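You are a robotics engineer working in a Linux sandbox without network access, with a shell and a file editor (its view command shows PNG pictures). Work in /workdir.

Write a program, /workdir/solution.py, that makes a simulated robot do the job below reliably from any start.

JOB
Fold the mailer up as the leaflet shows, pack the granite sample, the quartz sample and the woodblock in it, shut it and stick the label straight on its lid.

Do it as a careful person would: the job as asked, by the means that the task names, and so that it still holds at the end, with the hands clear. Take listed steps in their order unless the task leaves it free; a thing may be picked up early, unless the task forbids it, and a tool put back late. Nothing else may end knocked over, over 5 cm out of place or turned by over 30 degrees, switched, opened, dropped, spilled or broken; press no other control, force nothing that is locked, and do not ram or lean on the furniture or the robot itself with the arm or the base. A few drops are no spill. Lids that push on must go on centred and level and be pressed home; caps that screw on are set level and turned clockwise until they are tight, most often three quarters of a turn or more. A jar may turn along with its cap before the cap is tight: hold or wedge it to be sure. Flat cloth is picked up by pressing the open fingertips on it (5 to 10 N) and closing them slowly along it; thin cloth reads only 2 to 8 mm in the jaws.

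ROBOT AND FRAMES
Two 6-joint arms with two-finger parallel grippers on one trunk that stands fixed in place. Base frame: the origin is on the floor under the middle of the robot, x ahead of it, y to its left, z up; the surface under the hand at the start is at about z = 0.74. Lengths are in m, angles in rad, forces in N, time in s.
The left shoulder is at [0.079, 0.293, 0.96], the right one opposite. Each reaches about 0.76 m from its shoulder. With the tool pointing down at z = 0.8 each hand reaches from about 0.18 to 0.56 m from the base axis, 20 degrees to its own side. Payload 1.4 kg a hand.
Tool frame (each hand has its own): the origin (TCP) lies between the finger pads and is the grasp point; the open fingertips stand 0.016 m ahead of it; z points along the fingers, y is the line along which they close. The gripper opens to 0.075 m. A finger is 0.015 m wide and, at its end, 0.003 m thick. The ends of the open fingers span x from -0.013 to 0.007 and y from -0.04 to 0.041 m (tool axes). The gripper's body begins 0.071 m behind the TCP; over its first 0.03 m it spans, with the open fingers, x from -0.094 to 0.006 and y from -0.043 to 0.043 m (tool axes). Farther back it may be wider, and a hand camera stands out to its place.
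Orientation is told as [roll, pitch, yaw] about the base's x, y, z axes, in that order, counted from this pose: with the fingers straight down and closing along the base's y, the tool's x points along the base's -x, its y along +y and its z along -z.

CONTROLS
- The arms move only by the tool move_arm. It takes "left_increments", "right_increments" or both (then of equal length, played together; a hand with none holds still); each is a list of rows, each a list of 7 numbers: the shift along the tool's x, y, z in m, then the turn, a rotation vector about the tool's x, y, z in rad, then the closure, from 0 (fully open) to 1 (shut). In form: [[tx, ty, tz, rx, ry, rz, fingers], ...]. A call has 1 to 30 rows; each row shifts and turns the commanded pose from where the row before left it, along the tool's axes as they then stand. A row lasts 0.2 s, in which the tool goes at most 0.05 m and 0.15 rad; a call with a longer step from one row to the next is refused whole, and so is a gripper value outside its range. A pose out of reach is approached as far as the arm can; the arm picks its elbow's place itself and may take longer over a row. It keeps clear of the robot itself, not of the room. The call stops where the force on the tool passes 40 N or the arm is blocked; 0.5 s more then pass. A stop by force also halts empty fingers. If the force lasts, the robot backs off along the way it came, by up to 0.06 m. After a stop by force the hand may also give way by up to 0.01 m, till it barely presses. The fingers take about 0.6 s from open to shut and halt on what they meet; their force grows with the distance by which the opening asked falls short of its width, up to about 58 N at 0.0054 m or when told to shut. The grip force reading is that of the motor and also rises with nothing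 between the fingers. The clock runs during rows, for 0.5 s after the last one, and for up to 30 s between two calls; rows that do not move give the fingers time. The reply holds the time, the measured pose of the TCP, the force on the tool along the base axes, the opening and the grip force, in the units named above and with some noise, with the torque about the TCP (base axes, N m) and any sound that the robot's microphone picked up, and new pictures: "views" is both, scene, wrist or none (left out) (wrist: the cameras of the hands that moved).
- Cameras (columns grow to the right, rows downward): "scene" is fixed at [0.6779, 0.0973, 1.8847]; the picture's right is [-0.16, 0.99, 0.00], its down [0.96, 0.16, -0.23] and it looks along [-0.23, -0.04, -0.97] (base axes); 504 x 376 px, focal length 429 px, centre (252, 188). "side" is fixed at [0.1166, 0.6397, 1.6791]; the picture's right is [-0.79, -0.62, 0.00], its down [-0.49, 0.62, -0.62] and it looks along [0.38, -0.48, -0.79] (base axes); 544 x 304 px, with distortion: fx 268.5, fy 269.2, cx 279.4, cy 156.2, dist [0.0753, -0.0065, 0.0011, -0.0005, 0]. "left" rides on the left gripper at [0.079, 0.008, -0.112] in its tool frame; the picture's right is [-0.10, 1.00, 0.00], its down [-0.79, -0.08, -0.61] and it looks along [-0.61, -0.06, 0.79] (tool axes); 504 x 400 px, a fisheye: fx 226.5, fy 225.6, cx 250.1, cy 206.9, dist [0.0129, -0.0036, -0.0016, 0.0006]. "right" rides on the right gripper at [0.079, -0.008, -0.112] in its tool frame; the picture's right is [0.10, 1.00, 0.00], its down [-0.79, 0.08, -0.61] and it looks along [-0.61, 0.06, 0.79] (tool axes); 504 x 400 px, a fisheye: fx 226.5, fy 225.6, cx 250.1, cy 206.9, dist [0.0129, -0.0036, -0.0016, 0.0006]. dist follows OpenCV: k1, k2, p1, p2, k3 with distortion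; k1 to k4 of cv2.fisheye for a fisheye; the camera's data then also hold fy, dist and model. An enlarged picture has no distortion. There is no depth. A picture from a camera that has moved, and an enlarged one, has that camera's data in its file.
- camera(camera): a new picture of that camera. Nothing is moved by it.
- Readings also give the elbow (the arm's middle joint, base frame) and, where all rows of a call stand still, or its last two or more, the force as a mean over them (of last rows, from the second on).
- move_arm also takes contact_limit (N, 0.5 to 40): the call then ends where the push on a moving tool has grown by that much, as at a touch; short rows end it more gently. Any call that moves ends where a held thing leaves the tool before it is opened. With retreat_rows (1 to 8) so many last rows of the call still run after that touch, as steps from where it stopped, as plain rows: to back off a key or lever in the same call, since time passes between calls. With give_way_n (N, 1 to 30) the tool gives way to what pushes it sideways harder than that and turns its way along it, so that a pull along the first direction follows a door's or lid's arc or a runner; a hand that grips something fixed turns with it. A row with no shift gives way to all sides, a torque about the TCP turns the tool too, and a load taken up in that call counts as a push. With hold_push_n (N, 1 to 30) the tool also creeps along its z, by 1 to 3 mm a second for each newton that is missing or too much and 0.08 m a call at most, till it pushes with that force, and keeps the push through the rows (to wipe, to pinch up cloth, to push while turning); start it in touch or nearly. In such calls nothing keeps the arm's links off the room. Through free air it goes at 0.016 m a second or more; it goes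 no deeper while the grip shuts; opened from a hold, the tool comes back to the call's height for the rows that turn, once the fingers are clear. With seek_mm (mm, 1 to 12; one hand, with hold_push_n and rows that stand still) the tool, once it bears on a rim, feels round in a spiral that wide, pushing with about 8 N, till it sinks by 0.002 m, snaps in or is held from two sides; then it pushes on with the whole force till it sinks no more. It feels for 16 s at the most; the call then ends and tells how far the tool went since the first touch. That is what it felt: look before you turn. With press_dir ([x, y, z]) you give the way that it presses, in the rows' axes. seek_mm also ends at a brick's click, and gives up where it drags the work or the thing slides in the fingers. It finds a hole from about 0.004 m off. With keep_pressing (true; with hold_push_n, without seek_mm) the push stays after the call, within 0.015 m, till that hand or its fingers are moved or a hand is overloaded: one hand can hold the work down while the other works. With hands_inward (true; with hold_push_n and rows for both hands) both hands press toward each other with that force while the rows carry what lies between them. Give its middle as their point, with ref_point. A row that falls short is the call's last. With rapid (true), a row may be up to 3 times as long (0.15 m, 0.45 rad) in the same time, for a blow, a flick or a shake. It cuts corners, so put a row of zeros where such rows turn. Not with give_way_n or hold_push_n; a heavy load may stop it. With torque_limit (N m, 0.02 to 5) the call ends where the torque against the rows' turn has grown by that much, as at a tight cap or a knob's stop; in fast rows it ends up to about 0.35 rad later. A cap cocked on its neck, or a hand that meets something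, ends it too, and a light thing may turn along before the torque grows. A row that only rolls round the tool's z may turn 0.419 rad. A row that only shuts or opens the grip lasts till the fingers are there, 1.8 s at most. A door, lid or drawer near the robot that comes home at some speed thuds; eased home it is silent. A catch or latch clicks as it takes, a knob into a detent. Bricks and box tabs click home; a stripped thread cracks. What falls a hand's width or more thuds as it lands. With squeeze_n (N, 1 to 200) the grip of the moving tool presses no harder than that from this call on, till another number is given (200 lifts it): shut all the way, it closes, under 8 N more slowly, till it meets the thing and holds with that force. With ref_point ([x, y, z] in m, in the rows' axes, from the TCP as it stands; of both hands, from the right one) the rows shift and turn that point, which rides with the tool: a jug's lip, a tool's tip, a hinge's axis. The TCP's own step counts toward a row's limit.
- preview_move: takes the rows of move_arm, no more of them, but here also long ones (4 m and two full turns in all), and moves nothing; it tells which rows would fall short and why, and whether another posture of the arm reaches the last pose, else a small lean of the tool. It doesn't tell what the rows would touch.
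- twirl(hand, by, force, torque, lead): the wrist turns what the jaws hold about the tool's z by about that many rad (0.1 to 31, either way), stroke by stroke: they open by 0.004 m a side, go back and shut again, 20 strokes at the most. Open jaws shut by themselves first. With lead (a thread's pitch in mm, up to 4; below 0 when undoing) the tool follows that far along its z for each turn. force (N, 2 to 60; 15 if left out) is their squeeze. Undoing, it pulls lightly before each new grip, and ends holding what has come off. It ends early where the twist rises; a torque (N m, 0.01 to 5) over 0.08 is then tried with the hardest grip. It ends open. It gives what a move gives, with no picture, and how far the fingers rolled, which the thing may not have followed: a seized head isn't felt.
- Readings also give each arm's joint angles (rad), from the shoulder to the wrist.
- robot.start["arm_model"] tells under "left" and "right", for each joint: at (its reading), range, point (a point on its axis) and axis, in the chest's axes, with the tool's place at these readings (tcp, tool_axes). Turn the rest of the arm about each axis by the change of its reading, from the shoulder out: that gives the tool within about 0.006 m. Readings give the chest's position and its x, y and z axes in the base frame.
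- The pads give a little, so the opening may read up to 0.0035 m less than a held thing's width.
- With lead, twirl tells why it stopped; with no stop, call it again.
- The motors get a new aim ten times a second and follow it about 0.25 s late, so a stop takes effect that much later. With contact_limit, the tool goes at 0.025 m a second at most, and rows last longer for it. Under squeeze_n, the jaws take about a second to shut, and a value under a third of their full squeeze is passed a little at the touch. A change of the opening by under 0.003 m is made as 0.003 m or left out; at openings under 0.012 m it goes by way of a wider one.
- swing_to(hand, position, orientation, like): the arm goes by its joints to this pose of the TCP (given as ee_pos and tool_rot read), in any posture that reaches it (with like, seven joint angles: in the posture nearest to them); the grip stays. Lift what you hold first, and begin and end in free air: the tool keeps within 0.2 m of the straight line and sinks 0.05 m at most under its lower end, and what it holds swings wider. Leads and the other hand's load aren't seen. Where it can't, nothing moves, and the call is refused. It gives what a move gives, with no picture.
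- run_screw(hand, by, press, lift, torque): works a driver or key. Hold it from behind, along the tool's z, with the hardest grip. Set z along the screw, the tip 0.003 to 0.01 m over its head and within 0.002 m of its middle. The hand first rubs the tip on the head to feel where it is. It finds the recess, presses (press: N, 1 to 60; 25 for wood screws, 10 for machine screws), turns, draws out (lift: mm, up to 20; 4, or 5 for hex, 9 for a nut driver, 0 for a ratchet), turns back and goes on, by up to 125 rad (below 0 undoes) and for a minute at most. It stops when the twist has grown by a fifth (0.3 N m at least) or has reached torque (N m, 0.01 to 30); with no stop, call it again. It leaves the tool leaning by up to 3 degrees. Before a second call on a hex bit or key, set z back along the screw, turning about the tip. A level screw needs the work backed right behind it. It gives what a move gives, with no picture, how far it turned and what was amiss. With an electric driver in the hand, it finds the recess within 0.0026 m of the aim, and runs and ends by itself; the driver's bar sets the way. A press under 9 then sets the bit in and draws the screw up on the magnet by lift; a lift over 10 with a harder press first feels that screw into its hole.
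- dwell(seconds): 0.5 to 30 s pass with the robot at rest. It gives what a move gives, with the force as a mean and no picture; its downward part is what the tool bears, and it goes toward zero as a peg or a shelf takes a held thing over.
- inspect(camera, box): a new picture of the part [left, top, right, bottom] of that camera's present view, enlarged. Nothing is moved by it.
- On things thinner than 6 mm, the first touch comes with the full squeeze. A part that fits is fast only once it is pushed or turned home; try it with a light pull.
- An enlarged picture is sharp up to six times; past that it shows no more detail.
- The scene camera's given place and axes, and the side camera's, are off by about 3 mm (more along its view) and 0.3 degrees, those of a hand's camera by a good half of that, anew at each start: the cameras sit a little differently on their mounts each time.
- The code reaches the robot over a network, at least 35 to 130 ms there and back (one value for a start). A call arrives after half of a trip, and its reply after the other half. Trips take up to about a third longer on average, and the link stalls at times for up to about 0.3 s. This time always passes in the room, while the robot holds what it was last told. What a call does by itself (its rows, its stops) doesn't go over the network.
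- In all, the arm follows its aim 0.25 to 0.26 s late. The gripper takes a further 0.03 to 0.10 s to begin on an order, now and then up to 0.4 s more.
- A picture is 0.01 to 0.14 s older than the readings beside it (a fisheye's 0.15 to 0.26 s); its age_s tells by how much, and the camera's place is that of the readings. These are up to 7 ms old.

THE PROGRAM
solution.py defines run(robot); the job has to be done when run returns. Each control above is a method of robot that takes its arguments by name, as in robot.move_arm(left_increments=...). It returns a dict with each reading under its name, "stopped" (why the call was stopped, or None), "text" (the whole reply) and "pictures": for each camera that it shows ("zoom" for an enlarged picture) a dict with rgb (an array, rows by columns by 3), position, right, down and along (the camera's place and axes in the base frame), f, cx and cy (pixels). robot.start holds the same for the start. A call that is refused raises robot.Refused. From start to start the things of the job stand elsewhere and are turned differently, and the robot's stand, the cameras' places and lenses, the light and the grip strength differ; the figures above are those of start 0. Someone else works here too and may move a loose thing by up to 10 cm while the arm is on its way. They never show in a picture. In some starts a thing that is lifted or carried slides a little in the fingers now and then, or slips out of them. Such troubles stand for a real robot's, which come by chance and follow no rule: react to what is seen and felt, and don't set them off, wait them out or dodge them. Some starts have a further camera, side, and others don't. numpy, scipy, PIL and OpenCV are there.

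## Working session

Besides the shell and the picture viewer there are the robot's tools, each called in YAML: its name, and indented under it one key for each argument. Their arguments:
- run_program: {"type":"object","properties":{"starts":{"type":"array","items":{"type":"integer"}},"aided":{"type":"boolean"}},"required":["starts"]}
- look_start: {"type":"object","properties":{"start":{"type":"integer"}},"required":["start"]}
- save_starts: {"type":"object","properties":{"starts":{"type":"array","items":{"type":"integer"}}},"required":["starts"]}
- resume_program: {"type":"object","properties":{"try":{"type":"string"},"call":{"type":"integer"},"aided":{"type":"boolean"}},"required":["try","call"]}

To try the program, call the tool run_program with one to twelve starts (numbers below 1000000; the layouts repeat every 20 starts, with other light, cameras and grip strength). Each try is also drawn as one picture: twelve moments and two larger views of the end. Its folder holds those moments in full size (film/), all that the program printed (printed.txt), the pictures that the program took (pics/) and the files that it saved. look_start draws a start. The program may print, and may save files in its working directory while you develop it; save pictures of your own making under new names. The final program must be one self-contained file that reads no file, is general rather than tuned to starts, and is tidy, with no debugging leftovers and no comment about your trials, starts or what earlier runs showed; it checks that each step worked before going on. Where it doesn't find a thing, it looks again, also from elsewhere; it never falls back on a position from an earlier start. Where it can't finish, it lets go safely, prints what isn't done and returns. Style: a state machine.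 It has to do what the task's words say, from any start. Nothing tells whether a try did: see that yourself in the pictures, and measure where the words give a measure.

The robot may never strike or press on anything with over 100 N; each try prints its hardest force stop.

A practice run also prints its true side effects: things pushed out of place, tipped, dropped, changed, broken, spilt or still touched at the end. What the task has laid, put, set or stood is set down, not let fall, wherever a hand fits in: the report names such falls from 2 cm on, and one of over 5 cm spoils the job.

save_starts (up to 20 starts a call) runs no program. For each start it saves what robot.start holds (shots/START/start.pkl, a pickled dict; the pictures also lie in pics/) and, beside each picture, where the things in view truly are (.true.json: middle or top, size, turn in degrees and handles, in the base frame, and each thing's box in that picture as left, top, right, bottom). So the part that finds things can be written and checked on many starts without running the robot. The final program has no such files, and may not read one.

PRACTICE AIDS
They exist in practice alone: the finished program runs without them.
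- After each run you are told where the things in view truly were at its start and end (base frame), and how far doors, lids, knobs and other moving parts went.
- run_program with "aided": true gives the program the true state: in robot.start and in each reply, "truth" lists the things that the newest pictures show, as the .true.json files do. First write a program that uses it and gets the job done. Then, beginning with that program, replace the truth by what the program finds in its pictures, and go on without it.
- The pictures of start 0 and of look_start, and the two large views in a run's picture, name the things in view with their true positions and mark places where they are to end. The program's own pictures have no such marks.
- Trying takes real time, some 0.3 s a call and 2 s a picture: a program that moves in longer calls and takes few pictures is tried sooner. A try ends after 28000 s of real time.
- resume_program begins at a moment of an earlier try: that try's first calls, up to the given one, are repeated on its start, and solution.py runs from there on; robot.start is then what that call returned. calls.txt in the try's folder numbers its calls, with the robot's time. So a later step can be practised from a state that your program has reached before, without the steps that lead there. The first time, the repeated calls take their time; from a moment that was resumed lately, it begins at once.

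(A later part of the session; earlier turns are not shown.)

```bash
cd /workdir && cat src/e_rig.py src/g_work.py
```

```text
TIP = 0.016
OPEN = 0.075
STIFFNESS = np.array([88.0, 78.0, 82.0, 10.5, 10.2, 10.5])
FLEX = np.array([0.0026, 0.0007, 0.0013, 0.007, 0.008, 0.0126])
FRICTION = np.radians([0.15, 0.4, 0.45, 0.35, 0.2, 0.15])
NO_PUSH = np.zeros(3)


class Trouble(Exception):
    """A step could not be carried out as planned."""


def cross_matrix(v):
    return np.cross(np.eye(3), v)


def hand_skin():
    """Points on the hand (tool frame, fingers shut), and which finger's opening moves each of them."""
    points = [(x, side * y, h, side) for h, back, thick in ((0, 5, 2), (12, 16, 5), (30, 33, 9), (52, 54, 19), (68, 94, 26))
              for x in np.linspace(-back, 7, 2 + back // 18) for y in (0, thick) for side in (-1, 1)]
    points += [(x, y, h, 0) for x in np.linspace(-96, 7, 6) for y in np.linspace(-43, 43, 5) for h in (80, 105)]
    points += [(30 * c - 44, 30 * s, h, 0) for c, s in map(cos_sin, range(0, 360, 45)) for h in (125, 145, 165)]
    points += [(x, y, h, 0) for x in (20, 45, 72, 104) for y in (-19, 19) for h in (122, 154)]
    points = np.array(points, float)
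    return np.c_[points[:, :2] * MM, TIP - points[:, 2] * MM], points[:, 3]


SKIN, SKIN_FINGER = hand_skin()


class Box:
    """An upright box that the arms have to keep off."""

    def __init__(self, middle, size, yaw=0.0):
        self.middle, self.half, self.R = np.array(middle, float), np.array(size) / 2, rot(EZ, yaw)

    def distance(self, points):
        beyond = np.abs((points - self.middle) @ self.R) - self.half
        return np.linalg.norm(np.maximum(beyond, 0), axis=-1) + np.minimum(beyond.max(-1), 0)


TRUNK = Box((0, 0, 0.865), (0.28, 0.8, 0.07))


class Arm:
    """One arm: how it truly stands for its readings, and what to command for a wanted pose and push.

    An aim is a dict: `at`, the place of the fingertips (of one of them with `pad` = +-1); `tool`, the tool's axes;
    `gap`, the opening; `push`, the force that the tips are to exert."""

    def __init__(self, hand, reading):
        self.hand = hand
        self.home = solve_arm(hand, np.array([0.38, 0.3 * SIDE[hand], 0.85]), DOWN)
        self.set_errors(np.zeros(15))
        self.reading, self.aim = reading, {"pad": 0, "push": NO_PUSH, "gap": reading[hand + "_width"]}
        self.let_be()
        (p, R), camera = self.commanded, Picture(reading["pictures"][hand])
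        self.camera = R.T @ (camera.position - p), camera.axes @ R

    def set_errors(self, errors):
        """The joints' offsets, the camera's shift and turn on its mount, and the tool's shift at the home pose."""
        self.offsets, self.mount = errors[:6], errors[6:12]
        self.shift = errors[12:] + chain(self.hand, self.home)[2] - chain(self.hand, self.home + self.offsets)[2]

    def let_be(self):
        """Takes the present pose as the commanded one, as the robot does after a stop."""
        self.commanded = self.read_pose
        self.aim = {**self.aim, "at": self.tip, "tool": self.pose[1], "push": NO_PUSH}
        self.drag = np.zeros(6)

    @property
    def read_pose(self):
        return np.array(self.reading[self.hand + "_ee_pos"]), from_rpy(self.reading[self.hand + "_tool_rot"])

    @property
    def angles(self):
        """The joint readings; the tool's pose tells them more steadily, except near a straight elbow."""
        read, q = np.delete(np.array(self.reading[self.hand + "_joint angles"]), 2), solve_arm(self.hand, *self.read_pose)
        return q if q is not None and np.abs(q - read).max() < 0.03 else read

    @property
    def width(self):
        return self.reading[self.hand + "_width"]

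    @property
    def push(self):
        return -np.array(self.reading.get(self.hand + "_mean force", self.reading[self.hand + "_wrist_force"]))

    @property
    def true_angles(self):
        points, axes, p, _ = chain(self.hand, self.angles)
        load = self.push if np.any(self.aim["push"]) else NO_PUSH
        return self.angles + self.offsets - FLEX * (np.cross(axes, p - points) @ load)

    @property
    def pose(self):
        _, _, p, R = chain(self.hand, self.true_angles)
        return p + self.shift, R

    @property
    def tip(self):
        p, R = self.pose
        return p + R @ self.tip_offset(self.aim)

    @staticmethod
    def tip_offset(aim):
        return np.array([0, aim["pad"] * aim["gap"] / 2, TIP])

    def tcp(self, aim):
        return aim["at"] - aim["tool"] @ self.tip_offset(aim), aim["tool"]

    def joints(self, aim):
        p, R = self.tcp(aim)
        return solve_arm(self.hand, p - self.shift, R)

    def steps(self, way, start=None):
        """The aims of a way, one for each row. `pace` (m) and `rows` in a waypoint slow its stretch down."""
        a, out = start or self.aim, []
        for point in way:
            b = {key: point.get(key, a[key]) for key in a}
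            a = {**a, "pad": b["pad"], "at": self.tcp(a)[0] + a["tool"] @ self.tip_offset({**a, "pad": b["pad"]})}
            b["at"] = point.get("at", a["at"])
            turn = rotvec(a["tool"].T @ b["tool"])
            if np.linalg.norm(turn) > 2:
                turn = max(turn, turn - 2 * math.pi * unit(turn), key=lambda t: margin(
                    self.hand, (self.tcp(a)[0] + self.tcp(b)[0]) / 2, a["tool"] @ from_rotvec(t / 2)))
            first, last = self.joints(a), self.joints(b)
            count = math.ceil(max(point.get("rows", 1), np.linalg.norm(b["at"] - a["at"]) / point.get("pace", 0.03),
                                  np.linalg.norm(turn) / 0.12, np.linalg.norm(b["push"] - a["push"]) / 6,
                                  0 if first is None or last is None else np.abs(last - first).max() / 0.14,
                                  abs(b["gap"] - a["gap"]) / 0.025) - 1e-9)
            for t in np.arange(1, count + 1) / count:
                out.append({**{key: a[key] + (b[key] - a[key]) * t for key in ("at", "gap", "push")},
                            "tool": a["tool"] @ from_rotvec(turn * t), "pad": b["pad"]})
            a = b
        return out

    def leeway(self, aim, boxes=()):
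        """How far (m) the arm stays from the boxes and the trunk at this aim; ten degrees to a joint's stop count as 0.01."""
        p, R = self.tcp(aim)
        room = margin(self.hand, p, R) / 17.5
        if room <= 0:
            return room
        joints = chain(self.hand, solve_arm(self.hand, p, R))[0]
        arm = np.r_[np.linspace(joints[2], joints[3], 6), joints[4:]]
        skin = p + (SKIN + np.outer(SKIN_FINGER, EY) * aim["gap"] / 2) @ R.T
        return min(room, *(min(box.distance(skin).min(), box.distance(arm).min() - 0.045) for box in (TRUNK, *boxes)))

    def commands(self, aims):
        """The poses to command for these aims, with the joints' offsets, give and friction allowed for."""
        out, drag = [], self.drag
        last = self.joints(self.aim)
        for aim in aims:
            q = self.joints(aim)
            if q is None:
                raise Trouble(f"the {self.hand} hand does not reach there")
            points, axes, _, _ = chain(self.hand, q)
            torque = np.cross(axes, aim["at"] - self.shift - points) @ aim["push"]
            drag = np.clip(drag + (0 if last is None else q - last) / 0.006, -1, 1)
            wanted = q - self.offsets + torque * (1 / STIFFNESS + FLEX) + drag * FRICTION
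            out.append((chain(self.hand, np.clip(wanted, Q_LOW + 0.03, Q_HIGH - 0.03))[2:], drag, aim))
            last = q
        return out

    def place_view(self, view, q):
        """Puts a hand camera's view where it truly was at these joint readings; returns how the errors move it."""
        points, axes, p, R = chain(self.hand, q + self.offsets)
        place = p + R @ (self.camera[0] + self.mount[:3])
        view.position, view.axes = place + self.shift, self.camera[1] @ from_rotvec(self.mount[3:]).T @ R.T
        home_points, home_axes, home, _ = chain(self.hand, self.home + self.offsets)
        moves = np.cross(axes, place - points) - np.cross(home_axes, home - home_points)
        return np.block([[moves.T, R, np.zeros((3, 3)), np.eye(3)], [axes.T, np.zeros((3, 3)), R, np.zeros((3, 3))]])


class Rig:
    """The robot's two arms and its cameras, all in the true base frame."""

    def __init__(self, robot):
        self.robot = robot
        self.arms = {hand: Arm(hand, robot.start) for hand in SIDE}
        self.scene_error = np.zeros(6)
        self.scene = None
        self.clicks = 0

    def take(self, reading):
        self.clicks += str(reading.get("heard")).count("click")
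        for arm in self.arms.values():
            arm.reading = reading

    def rows_for(self, aims):
        """The robot's rows for the hands' aims: for each hand the numbers, the commanded pose, the drag and the aim."""
        rows, poses = [], {hand: self.arms[hand].commanded for hand in aims}
        for plan in zip(*(self.arms[hand].commands(a) for hand, a in aims.items())):
            plan = dict(zip(aims, plan))
            steps = {hand: (plan[hand][0][0] - p, rotvec(R.T @ plan[hand][0][1])) for hand, (p, R) in poses.items()}
            parts = 1 + int(max(max(np.linalg.norm(s) / 0.049, np.linalg.norm(t) / 0.148) for s, t in steps.values()))
            for _ in range(parts):
                row = {}
                for hand, (shift, turn) in steps.items():
                    (p, R), (_, drag, aim) = poses[hand], plan[hand]
                    poses[hand] = p + shift / parts, R @ from_rotvec(turn / parts)
                    numbers = [*(R.T @ shift / parts), *(turn / parts), np.clip(1 - aim["gap"] / OPEN, 0, 1)]
                    row[hand] = [float(n) for n in numbers], poses[hand], drag, aim
                rows.append(row)
        return rows

    def move(self, ways, rest=0, carrying=False, **options):
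        """Plays the hands' ways together, then `rest` rows that stand still. Returns False if it was stopped.

        Card that passes out of the jaws stops the robot as a lost load does; unless `carrying`, the move goes on."""
        aims = {hand: self.arms[hand].steps(way) for hand, way in ways.items()}
        count = max(map(len, aims.values())) + rest
        rows = self.rows_for({hand: a + a[-1:] * (count - len(a)) for hand, a in aims.items()})
        while rows:
            size = math.ceil(len(rows) / math.ceil(len(rows) / 30))
            chunk, rows = rows[:size], rows[size:]
            try:
                reply = self.robot.move_arm(**{h + "_increments": [r[h][0] for r in chunk] for h in chunk[0]}, **options)
            except self.robot.Refused as refusal:
                raise Trouble(f"a move was refused: {refusal}")
            self.take(reply)
            lost = re.search(r"row (\d+).*left the tool", reply["text"])
            if lost and not carrying:
                rows = chunk[min(int(lost[1]), len(chunk) - 1):] + rows
                for arm in self.arms.values():
                    arm.commanded = arm.read_pose
                rows = self.rows_for({hand: [row[hand][3] if hand in row else arm.aim for row in rows]
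                                      for hand, arm in self.arms.items()})
                continue
            for hand, (_, *state) in chunk[-1].items():
                self.arms[hand].commanded, self.arms[hand].drag, self.arms[hand].aim = state
            if reply["stopped"] or "out of reach" in reply["text"]:
                for hand in SIDE if reply["stopped"] else chunk[0]:
                    self.arms[hand].let_be()
                return False
        return True

    def go(self, ways, rest=0, **options):
        """A move that has to run to its end."""
        if not self.move(ways, rest, **options):
            raise Trouble("a move was stopped on its way")

    def wait(self, seconds):
        self.take(self.robot.dwell(seconds=seconds))

    def snap(self, hand):
        """A picture of a hand's camera, taken with the arm at rest, and the joint readings that place it."""
        arm = self.arms[hand]
        for _ in range(3):
            (p, R), view = arm.read_pose, View(self.robot.camera(camera=hand)["pictures"][hand])
            if np.linalg.norm(p + R @ arm.camera[0] - view.position) < 0.004:
                break
            self.wait(0.6)
        return view, arm.true_angles - arm.offsets

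    def look(self, hand):
        view, q = self.snap(hand)
        self.arms[hand].place_view(view, q)
        return view

    def place_scene(self, view):
        view.position = view.nominal[0] + self.scene_error[:3]
        view.axes = view.nominal[1] @ from_rotvec(self.scene_error[3:]).T
        return view

    def overview(self, around=None, half=0.3):
        """A picture of the scene camera, enlarged around a place if one is given."""
        if around is None or self.scene is None:
            view = self.scene = View(self.robot.camera(camera="scene")["pictures"]["scene"])
        else:
            height, width = self.scene.red.shape
            size = half * self.scene.f[0] / np.linalg.norm(around - self.scene.position) * np.array([width / height, 1])
            middle = self.scene.project(around)
            box = np.clip(np.r_[middle - size, middle + size], 0, [width, height] * 2)
            view = View(self.robot.inspect(camera="scene", box=[int(b) for b in box])["pictures"]["zoom"])
        view.nominal = view.position, view.axes
        return self.place_scene(view)

    def calibrate(self, shots, scene, blank):
        """Finds the arms' and the cameras' errors from pictures of the flat blank.

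        Returns the blank and how many pictures the worse of the two hands has added."""
        arm_spread = np.r_[np.radians([0.7, 0.6, 0.7, 2.8, 2.2, 2.4]), [0.0016] * 3, [0.003] * 3, [0.003] * 3]
        prior = np.diag(1 / np.r_[arm_spread, arm_spread, [0.003] * 3, [0.004] * 3, 0.03, 0.03, 0.1] ** 2)
        noise = np.diag([0.0008] * 3 + [0.003] * 3) ** 2
        x, doubt, used = np.zeros(39), np.linalg.inv(prior), []
        start = np.array([*blank.p[:2], blank.yaw])
        for searches in ([(40, 28, 18, 12, 8, 5, 3), (16, 10, 6, 4, 3)], [(24, 14, 8, 5, 3), (8, 5, 3)], [(6, 4, 3, 3)]):
            knowledge, pull, used = prior.copy(), -prior @ x, []
            for hand, view, q in [("scene", scene, None)] + shots:
                H = np.zeros((6, 39))
                if hand == "scene":
                    self.place_scene(view)
                    H[:, 30:36] = np.eye(6)
                else:
                    first = 15 * list(SIDE).index(hand)
                    H[:, first:first + 15] = self.arms[hand].place_view(view, q)
                H[:3] -= cross_matrix(blank.p - view.position) @ H[3:]
                H = -H
                H[[0, 1, 5], [36, 37, 38]] = 1
                spread = H @ doubt @ H.T + noise
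                seen, told, agreeing = max((fit_mailer(view, blank, 4 * spread, reaches=r) for r in searches),
                                           key=lambda fit: fit[2])
                miss = np.r_[seen.p - blank.p, rotvec(seen.R @ blank.R.T)]
                blur = np.linalg.inv(told + np.eye(6))
                if agreeing >= 130:
                    weight = np.linalg.inv(blur + noise) / (1 + miss @ np.linalg.solve(blur + spread, miss) / 20)
                    knowledge += H.T @ weight @ H
                    pull += H.T @ weight @ miss
                    used.append(hand)
            doubt = np.linalg.inv(knowledge)
            x = x + doubt @ pull
            for arm, errors in zip(self.arms.values(), (x[:15], x[15:30])):
                arm.set_errors(errors)
            self.scene_error = x[30:36]
            blank = Mailer.lying(*(start + x[36:]))
        for arm in self.arms.values():
            arm.aim = {**arm.aim, "at": arm.tip, "tool": arm.pose[1]}
        return blank, min(used.count(hand) for hand in SIDE)


OTHER = {"left": "right", "right": "left"}
SHOULDER = {hand: np.array([0.06, 0.3 * s, 0.96]) for hand, s in SIDE.items()}


def easy_tool(hand, at, least=0.0):
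    """The tool as it reaches a place most easily: turned away from the shoulder, tilted more the farther it is."""
    x, y, _ = at - SHOULDER[hand]
    return tool(math.degrees(math.atan2(y, x)), max(least, np.interp(math.hypot(x, y), (0.38, 0.62), (0, 40))))


class Flap:
    """A panel that turns about its crease, from `out` toward `up`; all in the mailer's frame (mm, degrees, N)."""

    def __init__(self, crease, out, length, up=(0, 0, 1)):
        self.crease, self.out, self.up = np.array(crease, float), np.array(out, float), np.array(up, float)
        self.length = length

    def along(self, angle):
        c, s = cos_sin(angle)
        return self.out * c + self.up * s

    def at(self, angle, radius, behind=0.0):
        return self.crease + self.along(angle) * radius - self.along(angle + 90) * behind

    def push(self, angle, inward, onward):
        return self.along(angle + 90) * onward - self.along(angle) * inward


def hand_up(pose):
    """The way from the fingertips to the wrist in the mailer's frame."""
    return -(rot(EZ, math.pi / 2) @ tool(*pose))[:, 2]


def blend(x, marks, values):
    return np.array([np.interp(x, marks, column) for column in zip(*values)])


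def sweep(first, last, step):
    return np.linspace(first, last, math.ceil(abs(last - first) / step) + 1)


def land(u, v, z=CARD, push=4.0, over=110.0, **aim):
    """The way down onto a level surface, ending with a push on it."""
    return [dict(at=(u, v, over), push=(0, 0, 0), **aim), dict(at=(u, v, z + 14)), dict(at=(u, v, z - 1), pace=4),
            dict(push=(0, 0, -push))]


class Bench:
    """Moves and looks in the mailer's own frame.

    Ways are written for the right hand as the one that acts and the left as its helper, in mm, degrees and N,
    with the tool as (heading, tilt, lean) and a heading of 0 toward the lid. For the left hand they are mirrored."""

    def __init__(self, robot):
        self.rig = Rig(robot)
        self.arms = self.rig.arms
        self.mailer = None
        self.hand = "right"
        self.blocks, self.fixtures, self.berths = [], [], list(BERTHS)

    def to_base(self, point):
        flip, out = np.array([-SIDE[self.hand], 1, 1]), dict(point)
        if "at" in point:
            out["at"] = self.mailer.at(*flip * point["at"])
        if "push" in point:
            out["push"] = self.mailer.R @ (flip * point["push"])
        if "tool" in point:
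            R = point["tool"] if np.ndim(point["tool"]) == 2 else tool(*point["tool"])
            mirror = np.diag([1, flip[0], 1])
            out["tool"] = self.mailer.R @ rot(EZ, math.pi / 2) @ mirror @ R @ mirror
        for key, factor in (("pad", int(flip[0])), ("gap", MM), ("pace", MM)):
            if key in point:
                out[key] = point[key] * factor
        return out

    def ways(self, act, helper):
        return {hand: [self.to_base(p) for p in way]
                for hand, way in ((self.hand, act), (OTHER[self.hand], helper)) if way}

    def work(self, act=(), helper=(), rest=0, **options):
        self.rig.go(self.ways(act, helper), rest, **options)

    def place_of(self, hand):
        """Where a hand's fingertips are, as the ways name places."""
        return (self.arms[hand].tip - self.mailer.p) @ self.mailer.R / MM * (-SIDE[self.hand], 1, 1)

    def aim_of(self, hand):
        return (self.arms[hand].aim["at"] - self.mailer.p) @ self.mailer.R / MM * (-SIDE[self.hand], 1, 1)

    def lift_off(self, hand, height=110.0):
        """The way straight up from wherever the hand is."""
        u, v, z = self.aim_of(hand)
        return [dict(push=(0, 0, 0)), dict(at=(u, v, max(z, height)))]

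    def press_on(self, hand, spot, push, pose):
        """Sets a hand's shut fingertips down on a narrow spot; what it misses from just above is made up for."""
        role, spot = "act" if hand == self.hand else "helper", np.array(spot, float)
        over = dict(at=(*spot[:2], max(self.aim_of(hand)[2], spot[2] + 15)), tool=pose, gap=0, pad=0, push=(0, 0, 0))
        self.work(**{role: [over, dict(at=spot + (0, 0, 10), pace=15)]}, rest=2)
        spot -= (self.place_of(hand) - self.aim_of(hand)) * (1, 1, 0)
        self.work(**{role: [dict(at=spot - (0, 0, 1), pace=4), dict(push=(0, 0, -push), rows=3)]}, rest=2)

    def park(self, *hands):
        """Takes hands up and back to their own sides, out of the scene camera's way."""
        ways = {}
        for hand in hands:
            at = self.arms[hand].aim["at"]
            ways[hand] = [dict(push=NO_PUSH), dict(at=np.r_[at[:2], max(at[2], 0.88)], pace=0.04),
                          dict(at=np.array([0.21, 0.46 * SIDE[hand], 0.93]), tool=tool(40 * SIDE[hand]), pad=0, pace=0.04)]
        self.rig.go(ways)

    def observe(self, hand=None, expect=None, spread=8.0):
        """Finds the mailer anew in a picture, and the angles of the panels that `expect` has guesses for."""
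        view = self.rig.look(hand) if hand else self.rig.overview(self.mailer.at(0, 47, 0))
        expect = expect or {}
        doubt = np.diag([0.008, 0.008, 0.001, 0.003, 0.003, 0.04]) ** 2
        seen, _, agreeing = fit_mailer(view, self.mailer.folded(expect), doubt, dict.fromkeys(expect, spread))
        if agreeing >= 40:
            self.mailer = Mailer(seen.p, rot(EZ, seen.yaw), seen.angles)
        return agreeing
```

```bash
cd /workdir && cat src/h_fold.py
```

```text
class Folding(Bench):
    """The states that make a tray of the blank. Each returns the name of the next one."""

    def survey(self):
        self.park(*SIDE)
        self.rig.overview()
        self.mailer = search_blank(self.rig.scene)
        if self.mailer is None:
            raise Trouble("the blank is not to be seen")
        return "calibrate"

    def calibrate(self):
        scene, shots = self.rig.overview(self.mailer.at(0, 47, 0), 0.33), []
        for hand, s in SIDE.items():
            x, y, _ = self.mailer.at(0, 47, 0) - SHOULDER[hand]
            bearing = np.clip(-s * math.degrees(math.atan2(y, x)), 0, 42)
            for swing, heading, tilt, lean, far, z in (
                    (-10, -40, 10, 0, 0.32, 0.84), (0, -15, 30, -20, 0.46, 0.81), (5, 15, 10, 18, 0.38, 0.80),
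                    (-10, 60, 30, 0, 0.41, 0.81), (16, 60, 8, -15, 0.35, 0.80), (0, 10, 20, 0, 0.33, 0.84)):
                out = np.array(cos_sin(-s * (bearing + swing))) * min(far, math.hypot(x, y) + 0.04)
                pose = tool(-s * (bearing + swing + heading), tilt, -s * lean)
                self.rig.go({hand: [dict(at=np.r_[SHOULDER[hand][:2] + out, z], tool=pose, gap=0.0)]}, rest=2)
                shots.append((hand, *self.rig.snap(hand)))
            self.park(hand)
        self.mailer, used = self.rig.calibrate(shots, scene, self.mailer)
        if used < 3:
            raise Trouble("the hand cameras do not find the blank")
        self.edge = near_edge(self.rig.place_scene(self.rig.scene))
        return "to_edge"

    def stroke(self, goal):
        """Slides and turns the flat blank to a pose close by, with a fingertip of each hand pressed on it."""
        start, turn = self.mailer, wrap(goal.yaw - self.mailer.yaw)
        count = math.ceil(max(abs(turn) / 0.06, np.linalg.norm(goal.p - start.p) / 0.012, 3))
        poses = []
        for t in np.linspace(0, 1, count + 1):
            R = rot(EZ, start.yaw + turn * t)
            poses.append(Mailer(start.at(0, 47, 0) * (1 - t) + goal.at(0, 47, 0) * t - R[:, 1] * 47 * MM, R))
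        spots = [(s * u, v) for s in (-1, 1) for u, v in ((140, 20), (75, 30), (70, 90), (65, 190))] + [(0, 200)]
        if start.angles["front"] < 5:
            spots += [(-75, -30), (75, -30), (-70, -90), (70, -90), (0, -85)]
        paths = [np.array([pose.at(u, v, CARD + 1) for pose in poses]) for u, v in spots]

        def merit(left, right):
            reach = max(np.linalg.norm(path - SHOULDER[hand], axis=1).max() for hand, path in zip(SIDE, (left, right)))
            nearest = min(left[:, 0].min(), right[:, 0].min()) - self.edge
            return min((left - right)[:, 1].min() - 0.14, 0.62 - reach, 2 * (nearest - 0.02))

        chosen = dict(zip(SIDE, max(((a, b) for a in paths for b in paths), key=lambda pair: merit(*pair))))
        ways = {}
        for hand, path in chosen.items():
            far = path[np.argmax(np.linalg.norm(path - SHOULDER[hand], axis=1))]
            R = tool(-15 * SIDE[hand], np.interp(np.linalg.norm((far - SHOULDER[hand])[:2]), (0.36, 0.6), (5, 38)))
            ways[hand] = [dict(at=path[0] + 0.09 * EZ, tool=R, gap=0.0, pad=0), dict(at=path[0] + 0.014 * EZ)]
        self.rig.go(ways)
        for hand, path in chosen.items():
            ways[hand] = [dict(at=path[0], pace=0.004), dict(push=-5 * EZ, rows=2)]
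            for before, at in zip(path, path[1:]):
                slide = at - before
                ways[hand].append(dict(at=at, push=2.5 * slide / (np.linalg.norm(slide) + 0.002) - 5 * EZ))
        self.rig.go(ways, rest=1)
        self.note("slid")
        for _ in range(3):
            short = {hand: (path[-1] - self.arms[hand].tip) * (1, 1, 0) for hand, path in chosen.items()}
            if max(map(np.linalg.norm, short.values())) < 0.004:
                break
            self.rig.go({hand: [dict(at=self.arms[hand].aim["at"] + 1.3 * short[hand], rows=2)] for hand in SIDE}, rest=1)
            self.note("slid")
        self.rig.go({hand: [dict(at=np.r_[arm.tip[:2], arm.aim["at"][2]], push=NO_PUSH, rows=2),
                            dict(at=arm.tip + 0.09 * EZ)] for hand, arm in self.arms.items()})
        self.mailer = goal

    def place(self, goal):
        for _ in range(3):
            self.stroke(goal)
            self.hand = "right"
            self.observe("right")
            if abs(wrap(goal.yaw - self.mailer.yaw)) < 0.06 and np.linalg.norm(goal.p - self.mailer.p) < 0.008:
                break

    def to_edge(self):
        self.place(Mailer.lying(self.edge + 0.122 - np.clip(self.edge - 0.175, 0.016, 0.026), self.lane, -math.pi / 2))
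        return "front_wall"

    def to_middle(self):
        self.place(Mailer.lying(0.395, self.lane, -math.pi / 2, self.mailer.angles))
        return "ears"

    def hold(self, u, v, push, pose):
        """The helper presses the floor down with its shut fingertips."""
        z = CARD + 6 * cos_sin(pose[1])[1]
        self.work(helper=land(u, v, z, push, over=self.aim_of(OTHER[self.hand])[2], tool=pose, gap=0, pad=0))
        self.note("hold")

    def pry(self, flap, inward, onward, top, pose=None, spin=0.0):
        """Lifts a flat panel's edge by the friction of an open finger's pad, far enough for a crease to keep some.

        With `spin` the hand, held as `pose`, turns along by that share of the panel's angle."""
        reach, outside = flap.length, flap.at(0, flap.length + 11)
        way = [dict(at=(*outside[:2], 14)), dict(at=(*outside[:2], -1), pace=4), dict(push=(0, 0, -4), rows=2),
               dict(at=flap.at(0, reach + 5, 1.5), push=(0, 0, -2), rows=2),
               dict(at=flap.at(0, reach, 1.5), push=flap.push(0, 4, -2), rows=3),
               dict(push=flap.push(0, inward, -2), rows=3)]
        for a in sweep(0, top, 3)[1:]:
            way.append(dict(at=flap.at(a, reach - 6 * spin * (a / top) ** 2) - (0, 0, 1.5),
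                            push=flap.push(a, inward, onward * min(1, 0.3 + a / 13))))
            if spin:
                way[-1]["tool"] = rot(EX, -math.radians(spin * a)) @ tool(*pose)
        self.work(way, rest=2)
        self.note("pried")
        self.work([dict(push=(0, 0, 0), rows=2), dict(at=flap.at(top, reach + 14), rows=2)], rest=2)

    def fold_over(self, flap, angle, poses, depth, need, last, press=0.0):
        """Takes a free edge onto the pad of an open finger, `depth` above its tip, and lays the panel over to `last`.

        The hand goes from the first of its two poses to the second; `need` is the push that the crease takes."""
        reach, under = flap.length, hand_up(poses[0]) * depth
        edge, beside = flap.at(angle, reach), flap.at(0, reach + 9)
        gaps = self.arms[self.hand].aim["gap"] / MM, 26
        way = [dict(at=(*beside[:2], edge[2] + 12)), dict(at=(*beside[:2], edge[2] - under[2]), pace=6),
               dict(at=edge - under, tool=poses[0], push=flap.push(angle, 2, 0), pace=5), dict(rows=2)]
        for a in sweep(angle, 50, 5)[1:]:
            load = need * min(1, (a - angle) / 15)
            way.append(dict(at=flap.at(a, reach) - under, push=flap.push(a, 2 + 0.6 * load, load),
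                            tool=blend(a, (30, 90), poses), gap=np.interp(a, (20, 60), gaps)))
        self.work(way)
        self.note("caught")
        way = [dict(at=flap.at(a, reach - 11, 1.5), push=flap.push(a, 0, 1.2 * need), tool=blend(a, (30, 90), poses), gap=26)
               for a in sweep(60, last, 9)]
        self.work(way, rest=2)
        self.note("folded")
        if press:
            self.work([dict(push=flap.push(last, 0, press), rows=3)])
            self.rig.wait(15)
        way = [dict(at=flap.at(a, reach - 11, 1.5), push=(0, 0, 0), gap=np.interp(a, (80, 120), (45, 26)))
               for a in sweep(last, 70, 16)]
        self.work(way + [dict(at=(*flap.at(70, reach - 11)[:2], reach + 32))], rest=2)

    def front_wall(self):
        """The front wall, which stands out over the table's edge, is taken from below and bent well over."""
        self.hand = "right"
        lean = np.interp(self.mailer.at(40, -122, 0)[0], (0.175, 0.225), (8, 19))
        self.work([dict(at=(40, -105, 70), tool=(92, 2, 0), pad=1, gap=75), dict(at=(40, -110, 22), tool=(92, 2, -lean))],
                  [dict(at=(-3, 30, 60), tool=(-52, 28, -26), gap=0, pad=0)], rest=2)
        self.observe(self.hand)
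        self.hold(-3, 30, 19, (-52, 28, -26))
        self.fold_over(Flap((40, -59, 1.5), (0, -1, 0), 63), 0, [(92, 2, -lean), (90, 35, -18)],
                       min(16, 75 * cos_sin(lean)[1] - 3.5), 3.5, 148, 7.5)
        self.observe(self.hand, {"front": 88})
        self.work(helper=self.lift_off("left"))
        if self.mailer.angles["front"] < 70:
            raise Trouble("the front wall does not stand")
        return "to_middle"

    def ears(self):
        for self.hand in ("right", "left"):
            self.work([dict(at=(150, -70, 100), tool=(-30, 25, 10), gap=0, pad=0)],
                      [dict(at=(-60, 25, 110), tool=(-95, 38, 0), gap=0, pad=0)], rest=2)
            self.observe(self.hand, {"front": self.mailer.angles["front"]})
            self.hold(-60, 25, 18, (-95, 38, 0))
            self.front_ear()
            self.back_ear()
            if self.hand == "left":
                self.nudge_front()
            self.work(self.lift_off(self.hand), self.lift_off(OTHER[self.hand]))
        return "sides"

    def sides(self):
        for self.hand in ("right", "left"):
            self.work([dict(at=(245, 0, 140), tool=(-18, 8, 8), pad=-1, gap=70)],
                      [dict(at=(-50, 8, 140), tool=(-35, 20, -8), gap=0, pad=0)])
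            self.hold(-50, 8, 16, (-35, 20, -8))
            self.side()
            self.work(helper=self.lift_off(OTHER[self.hand], 140))
        return "back_wall"

    def front_ear(self):
        """The shut fingertips swing the ear round, low down so that the soft wall is hardly pushed."""
        name, wall = self.hand + " front ear", Flap((99.8, -59, 1.5), (0, -1, 0), 63)
        angle = self.mailer.angles["front"]
        flap = Flap(wall.at(angle, 17), (1, 0, 0), 55, wall.along(angle + 90))

        def finger(a, behind=3.5):
            return dict(at=flap.at(a, 42, behind), tool=blend(a, (0, 156), [(-62, 30, 24), (58, 20, 24)]))

        first = finger(0, 16)
        way = [dict(first, at=first["at"] + (0, 0, 70)), first]
        self.work(way + [dict(finger(a), push=flap.push(a, 0, 1.3)) for a in sweep(0, 156, 12)], rest=3)
        self.note("ear folded")
        way = [dict(finger(a), push=(0, 0, 0)) for a in sweep(156, 65, 24)]
        self.work(way + [dict(at=finger(65)["at"] + (10, 0, 75))], rest=2)
        self.observe(self.hand, {name: 82, "front": angle})

    def nudge_front(self):
        """Folding its ears leaves the front wall leaning out; it is held upright for a while."""
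        self.work([dict(at=(60, -92, 95), tool=(35, 20, 0), gap=0, pad=0), dict(at=(60, -92, 45)),
                   dict(at=(60, -70, 45), push=(0, 1.2, 0), pace=4)], rest=2)
        self.note("nudged")
        self.rig.wait(10)
        self.work([dict(at=(60, -90, 45), push=(0, 0, 0), pace=4), dict(at=(60, -90, 90)), dict(at=(130, -70, 100))], rest=2)
        self.observe(self.hand, {"front": 86})

    def back_ear(self):
        name, flap = self.hand + " back ear", Flap((99.8, 85, 1.5), (1, 0, 0), 55.2)
        self.work([dict(at=(166, 85, 90), tool=(-15, 17, 8), pad=-1, gap=50), dict(at=(166, 85, 50))], rest=2)
        self.observe(self.hand)
        for inward in (4, 6):
            self.pry(flap, inward, 0.9, 42)
            self.observe(self.hand, {name: 16})
            if self.mailer.angles[name] > 7:
                break
        else:
            raise Trouble(f"the {name} does not come up")
        angle = self.mailer.angles[name]
        self.fold_over(flap, angle, [(0, 27, 20), (0, 27, 8)], min(15, flap.at(angle, 55)[2] - 3), 0.9, 158)
        self.observe(self.hand, {name: 84})

    def side(self):
        outer, top, pose = self.hand + " outer", self.hand + " top", (-18, 8, 8)
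        flap = Flap((103.3, 0, 1.5), (1, 0, 0), 131.2)
        self.work([dict(at=(245, 0, 50))], rest=2)
        self.observe(self.hand)
        for inward in (5, 6):
            self.pry(flap, inward, 0.75, 42, pose, 0.8)
            self.observe(self.hand, {outer: 4, top: 18})
            bend = self.mailer.angles[top] + self.mailer.angles[self.hand + " inner"]
            u, _, z = self.side_point(self.mailer.angles[outer], bend, 68) - flap.crease
            if z > 6:
                break
        else:
            raise Trouble(f"the {self.hand} side does not come up")
        self.fold_over(Flap(flap.crease, flap.out, math.hypot(u, z) - 1), math.degrees(math.atan2(z, u)),
                       [(0, 24, 25), (0, 24, 14)], min(15, z - 1.5), 0.7, 102 + bend / 2)
        self.observe(self.hand, {outer: 45, top: self.mailer.angles[top]})

    @staticmethod
    def side_point(outer, bend, radius, behind=0.0, v=0.0):
        """A place on a side's inner wall, for the outer wall's angle and the bend at its top."""
        crease = Flap((103.3, v, 1.5), (1, 0, 0), 63).at(outer, 63)
        strip = Flap(crease, (1, 0, 0), 6.9).at(outer + min(bend, 90), 6.9)
        return Flap(strip, (1, 0, 0), 61.3).at(outer + bend, radius - 6.9, behind)

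    def back_wall(self):
        self.hand = "right"
        wall = Flap((99.8, 59, 1.5), (0, 1, 0), 63)

        def grip(angle, force=0.0):
            tilt, splay = np.interp(angle, (0, 85), (14, 45)), np.interp(angle, (0, 25, 60, 90), (7, 12, 12, 2))
            lean = splay * cos_sin(angle)[0] / cos_sin(tilt)[0]
            pose = splay * cos_sin(angle)[1] - lean * cos_sin(tilt)[1], tilt, lean
            return dict(at=wall.at(angle, 45, -44) - 5 * hand_up(pose) + (0.75 * splay, 0, 0), tool=pose,
                        push=wall.push(angle + 44, 0, force))

        first = grip(0)
        self.work([dict(first, at=first["at"] + (0, -20, 70), gap=34, pad=0)],
                  [dict(at=(45, -15, 130), tool=(-10, 24, -26), gap=0, pad=0)], rest=2)
        self.observe(self.hand, {"right back ear": self.mailer.angles["right back ear"]})
        self.hold(45, -15, 20, (-10, 24, -26))
        self.work([dict(first, pace=12)])
        self.work([dict(gap=0, rows=5)], rest=2, squeeze_n=2)
        self.note("gripped")
        force, marks = 6.5, (0, 30, 55, 75, 92, 92, 92)
        for begin, end in zip(marks, marks[1:]):
            way = [grip(a, force) for a in sweep(begin, end, 5)]
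            self.work(way, [dict(push=(0, -0.7 * point["push"][1], -20)) for point in way], rest=1)
            self.note("cranked")
            lag = (way[-1]["at"] - self.place_of(self.hand)) @ wall.along(end + 134)
            if end > 90 and lag < 5:
                break
            force = min(force + 0.2 * lag, 12)
        else:
            raise Trouble("the back wall does not stand up")
        self.work([dict(push=(0, 0, -9), rows=4)], [dict(push=(0, 0, -20), rows=4)], rest=2)
        self.note("pressed")
        self.mailer = self.mailer.folded({"back": 90})
        self.work(helper=[dict(push=(0, 0, 0)), dict(at=(25, -28, 70)), dict(at=(-30, -50, 140))])
        self.note("held", ("right", "left", "side"))
        return "first_side"

    def roll(self):
        """Stands a side up and rolls its inner wall in, until the tabs sit in the floor's slots."""
        outer, top, v = self.hand + " outer", self.hand + " top", -12
        self.work([dict(at=(190, v, 150), tool=(14, 28, 0), pad=1, gap=70)], rest=2)
        self.observe(self.hand, {outer: self.mailer.angles[outer]})
        first, bend = self.mailer.angles[outer], self.mailer.angles[top] + self.mailer.angles[self.hand + " inner"]
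        beside = self.side_point(first, bend, 71, 0, v)[0] + 24
        way = [dict(at=(beside, v, 150)), dict(at=(beside, v, self.side_point(first, bend, 46)[2]))]
        way += [dict(at=self.side_point(a, bend, 52, 5, v), push=(-1, 0, 0)) for a in sweep(first, 90, 8)]
        self.work(way, rest=1)
        self.note("stood")

        def finger(b):
            at, (c, s) = self.side_point(90, b, np.interp(b, (85, 135), (49, 58)), 3, v), cos_sin(b)
            return dict(at=at, gap=min(75, np.interp(b, (125, 160), (125, 112)) - at[0]), push=(-1.6 * c, 0, -1.6 * s),
                        tool=(np.interp(b, (120, 160), (14, 0)), 28, np.interp(b, (50, 85, 115, 160), (0, -9, -9, 0))))

        self.work([finger(b) for b in sweep(bend, 172, 6)] + [dict(at=(98, v, 22), pad=0, gap=22, push=(0, 0, 0), rows=3)], rest=1)
        self.note("rolled")
        clicks = self.rig.clicks
        self.work([dict(at=(99, v, 20), gap=14, push=(0, 0, -3)), dict(rows=2), dict(at=(99, v, 17), gap=8.3, push=(0, 0, -6)),
                   dict(at=(99, v, 14), rows=3), dict(at=(99, v, 11), push=(0, 0, -13), rows=3)], rest=2)
        self.note("pinched")
        u = self.place_of(self.hand)[0]
        self.work([dict(gap=12), dict(rows=2), dict(gap=30, push=(0, 0, 0), rows=2), dict(at=(u, -20, 88))])
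        self.press_on(self.hand, (u - 2.5, -14, 70), 15, (12, 32, 0))
        self.note("seated")
        if self.rig.clicks == clicks:
            raise Trouble(f"the {self.hand} side's tabs do not click home")
        self.mailer = self.mailer.folded({outer: 90, top: 85, self.hand + " inner": 95})

    def first_side(self):
        self.hand = "left"
        self.roll()
        self.work([dict(push=(0, 0, -12))], [dict(push=(0, 0, 0), rows=2)])
        self.work(helper=[dict(gap=34, rows=3), dict(at=(-99.8, -30, 150))])
        self.note("released", ("right", "side"))
        return "second_side"

    def second_side(self):
        self.hand = "right"
        self.roll()
        self.work(self.lift_off("right"), self.lift_off("left"), rest=2)
        return "pack"
```

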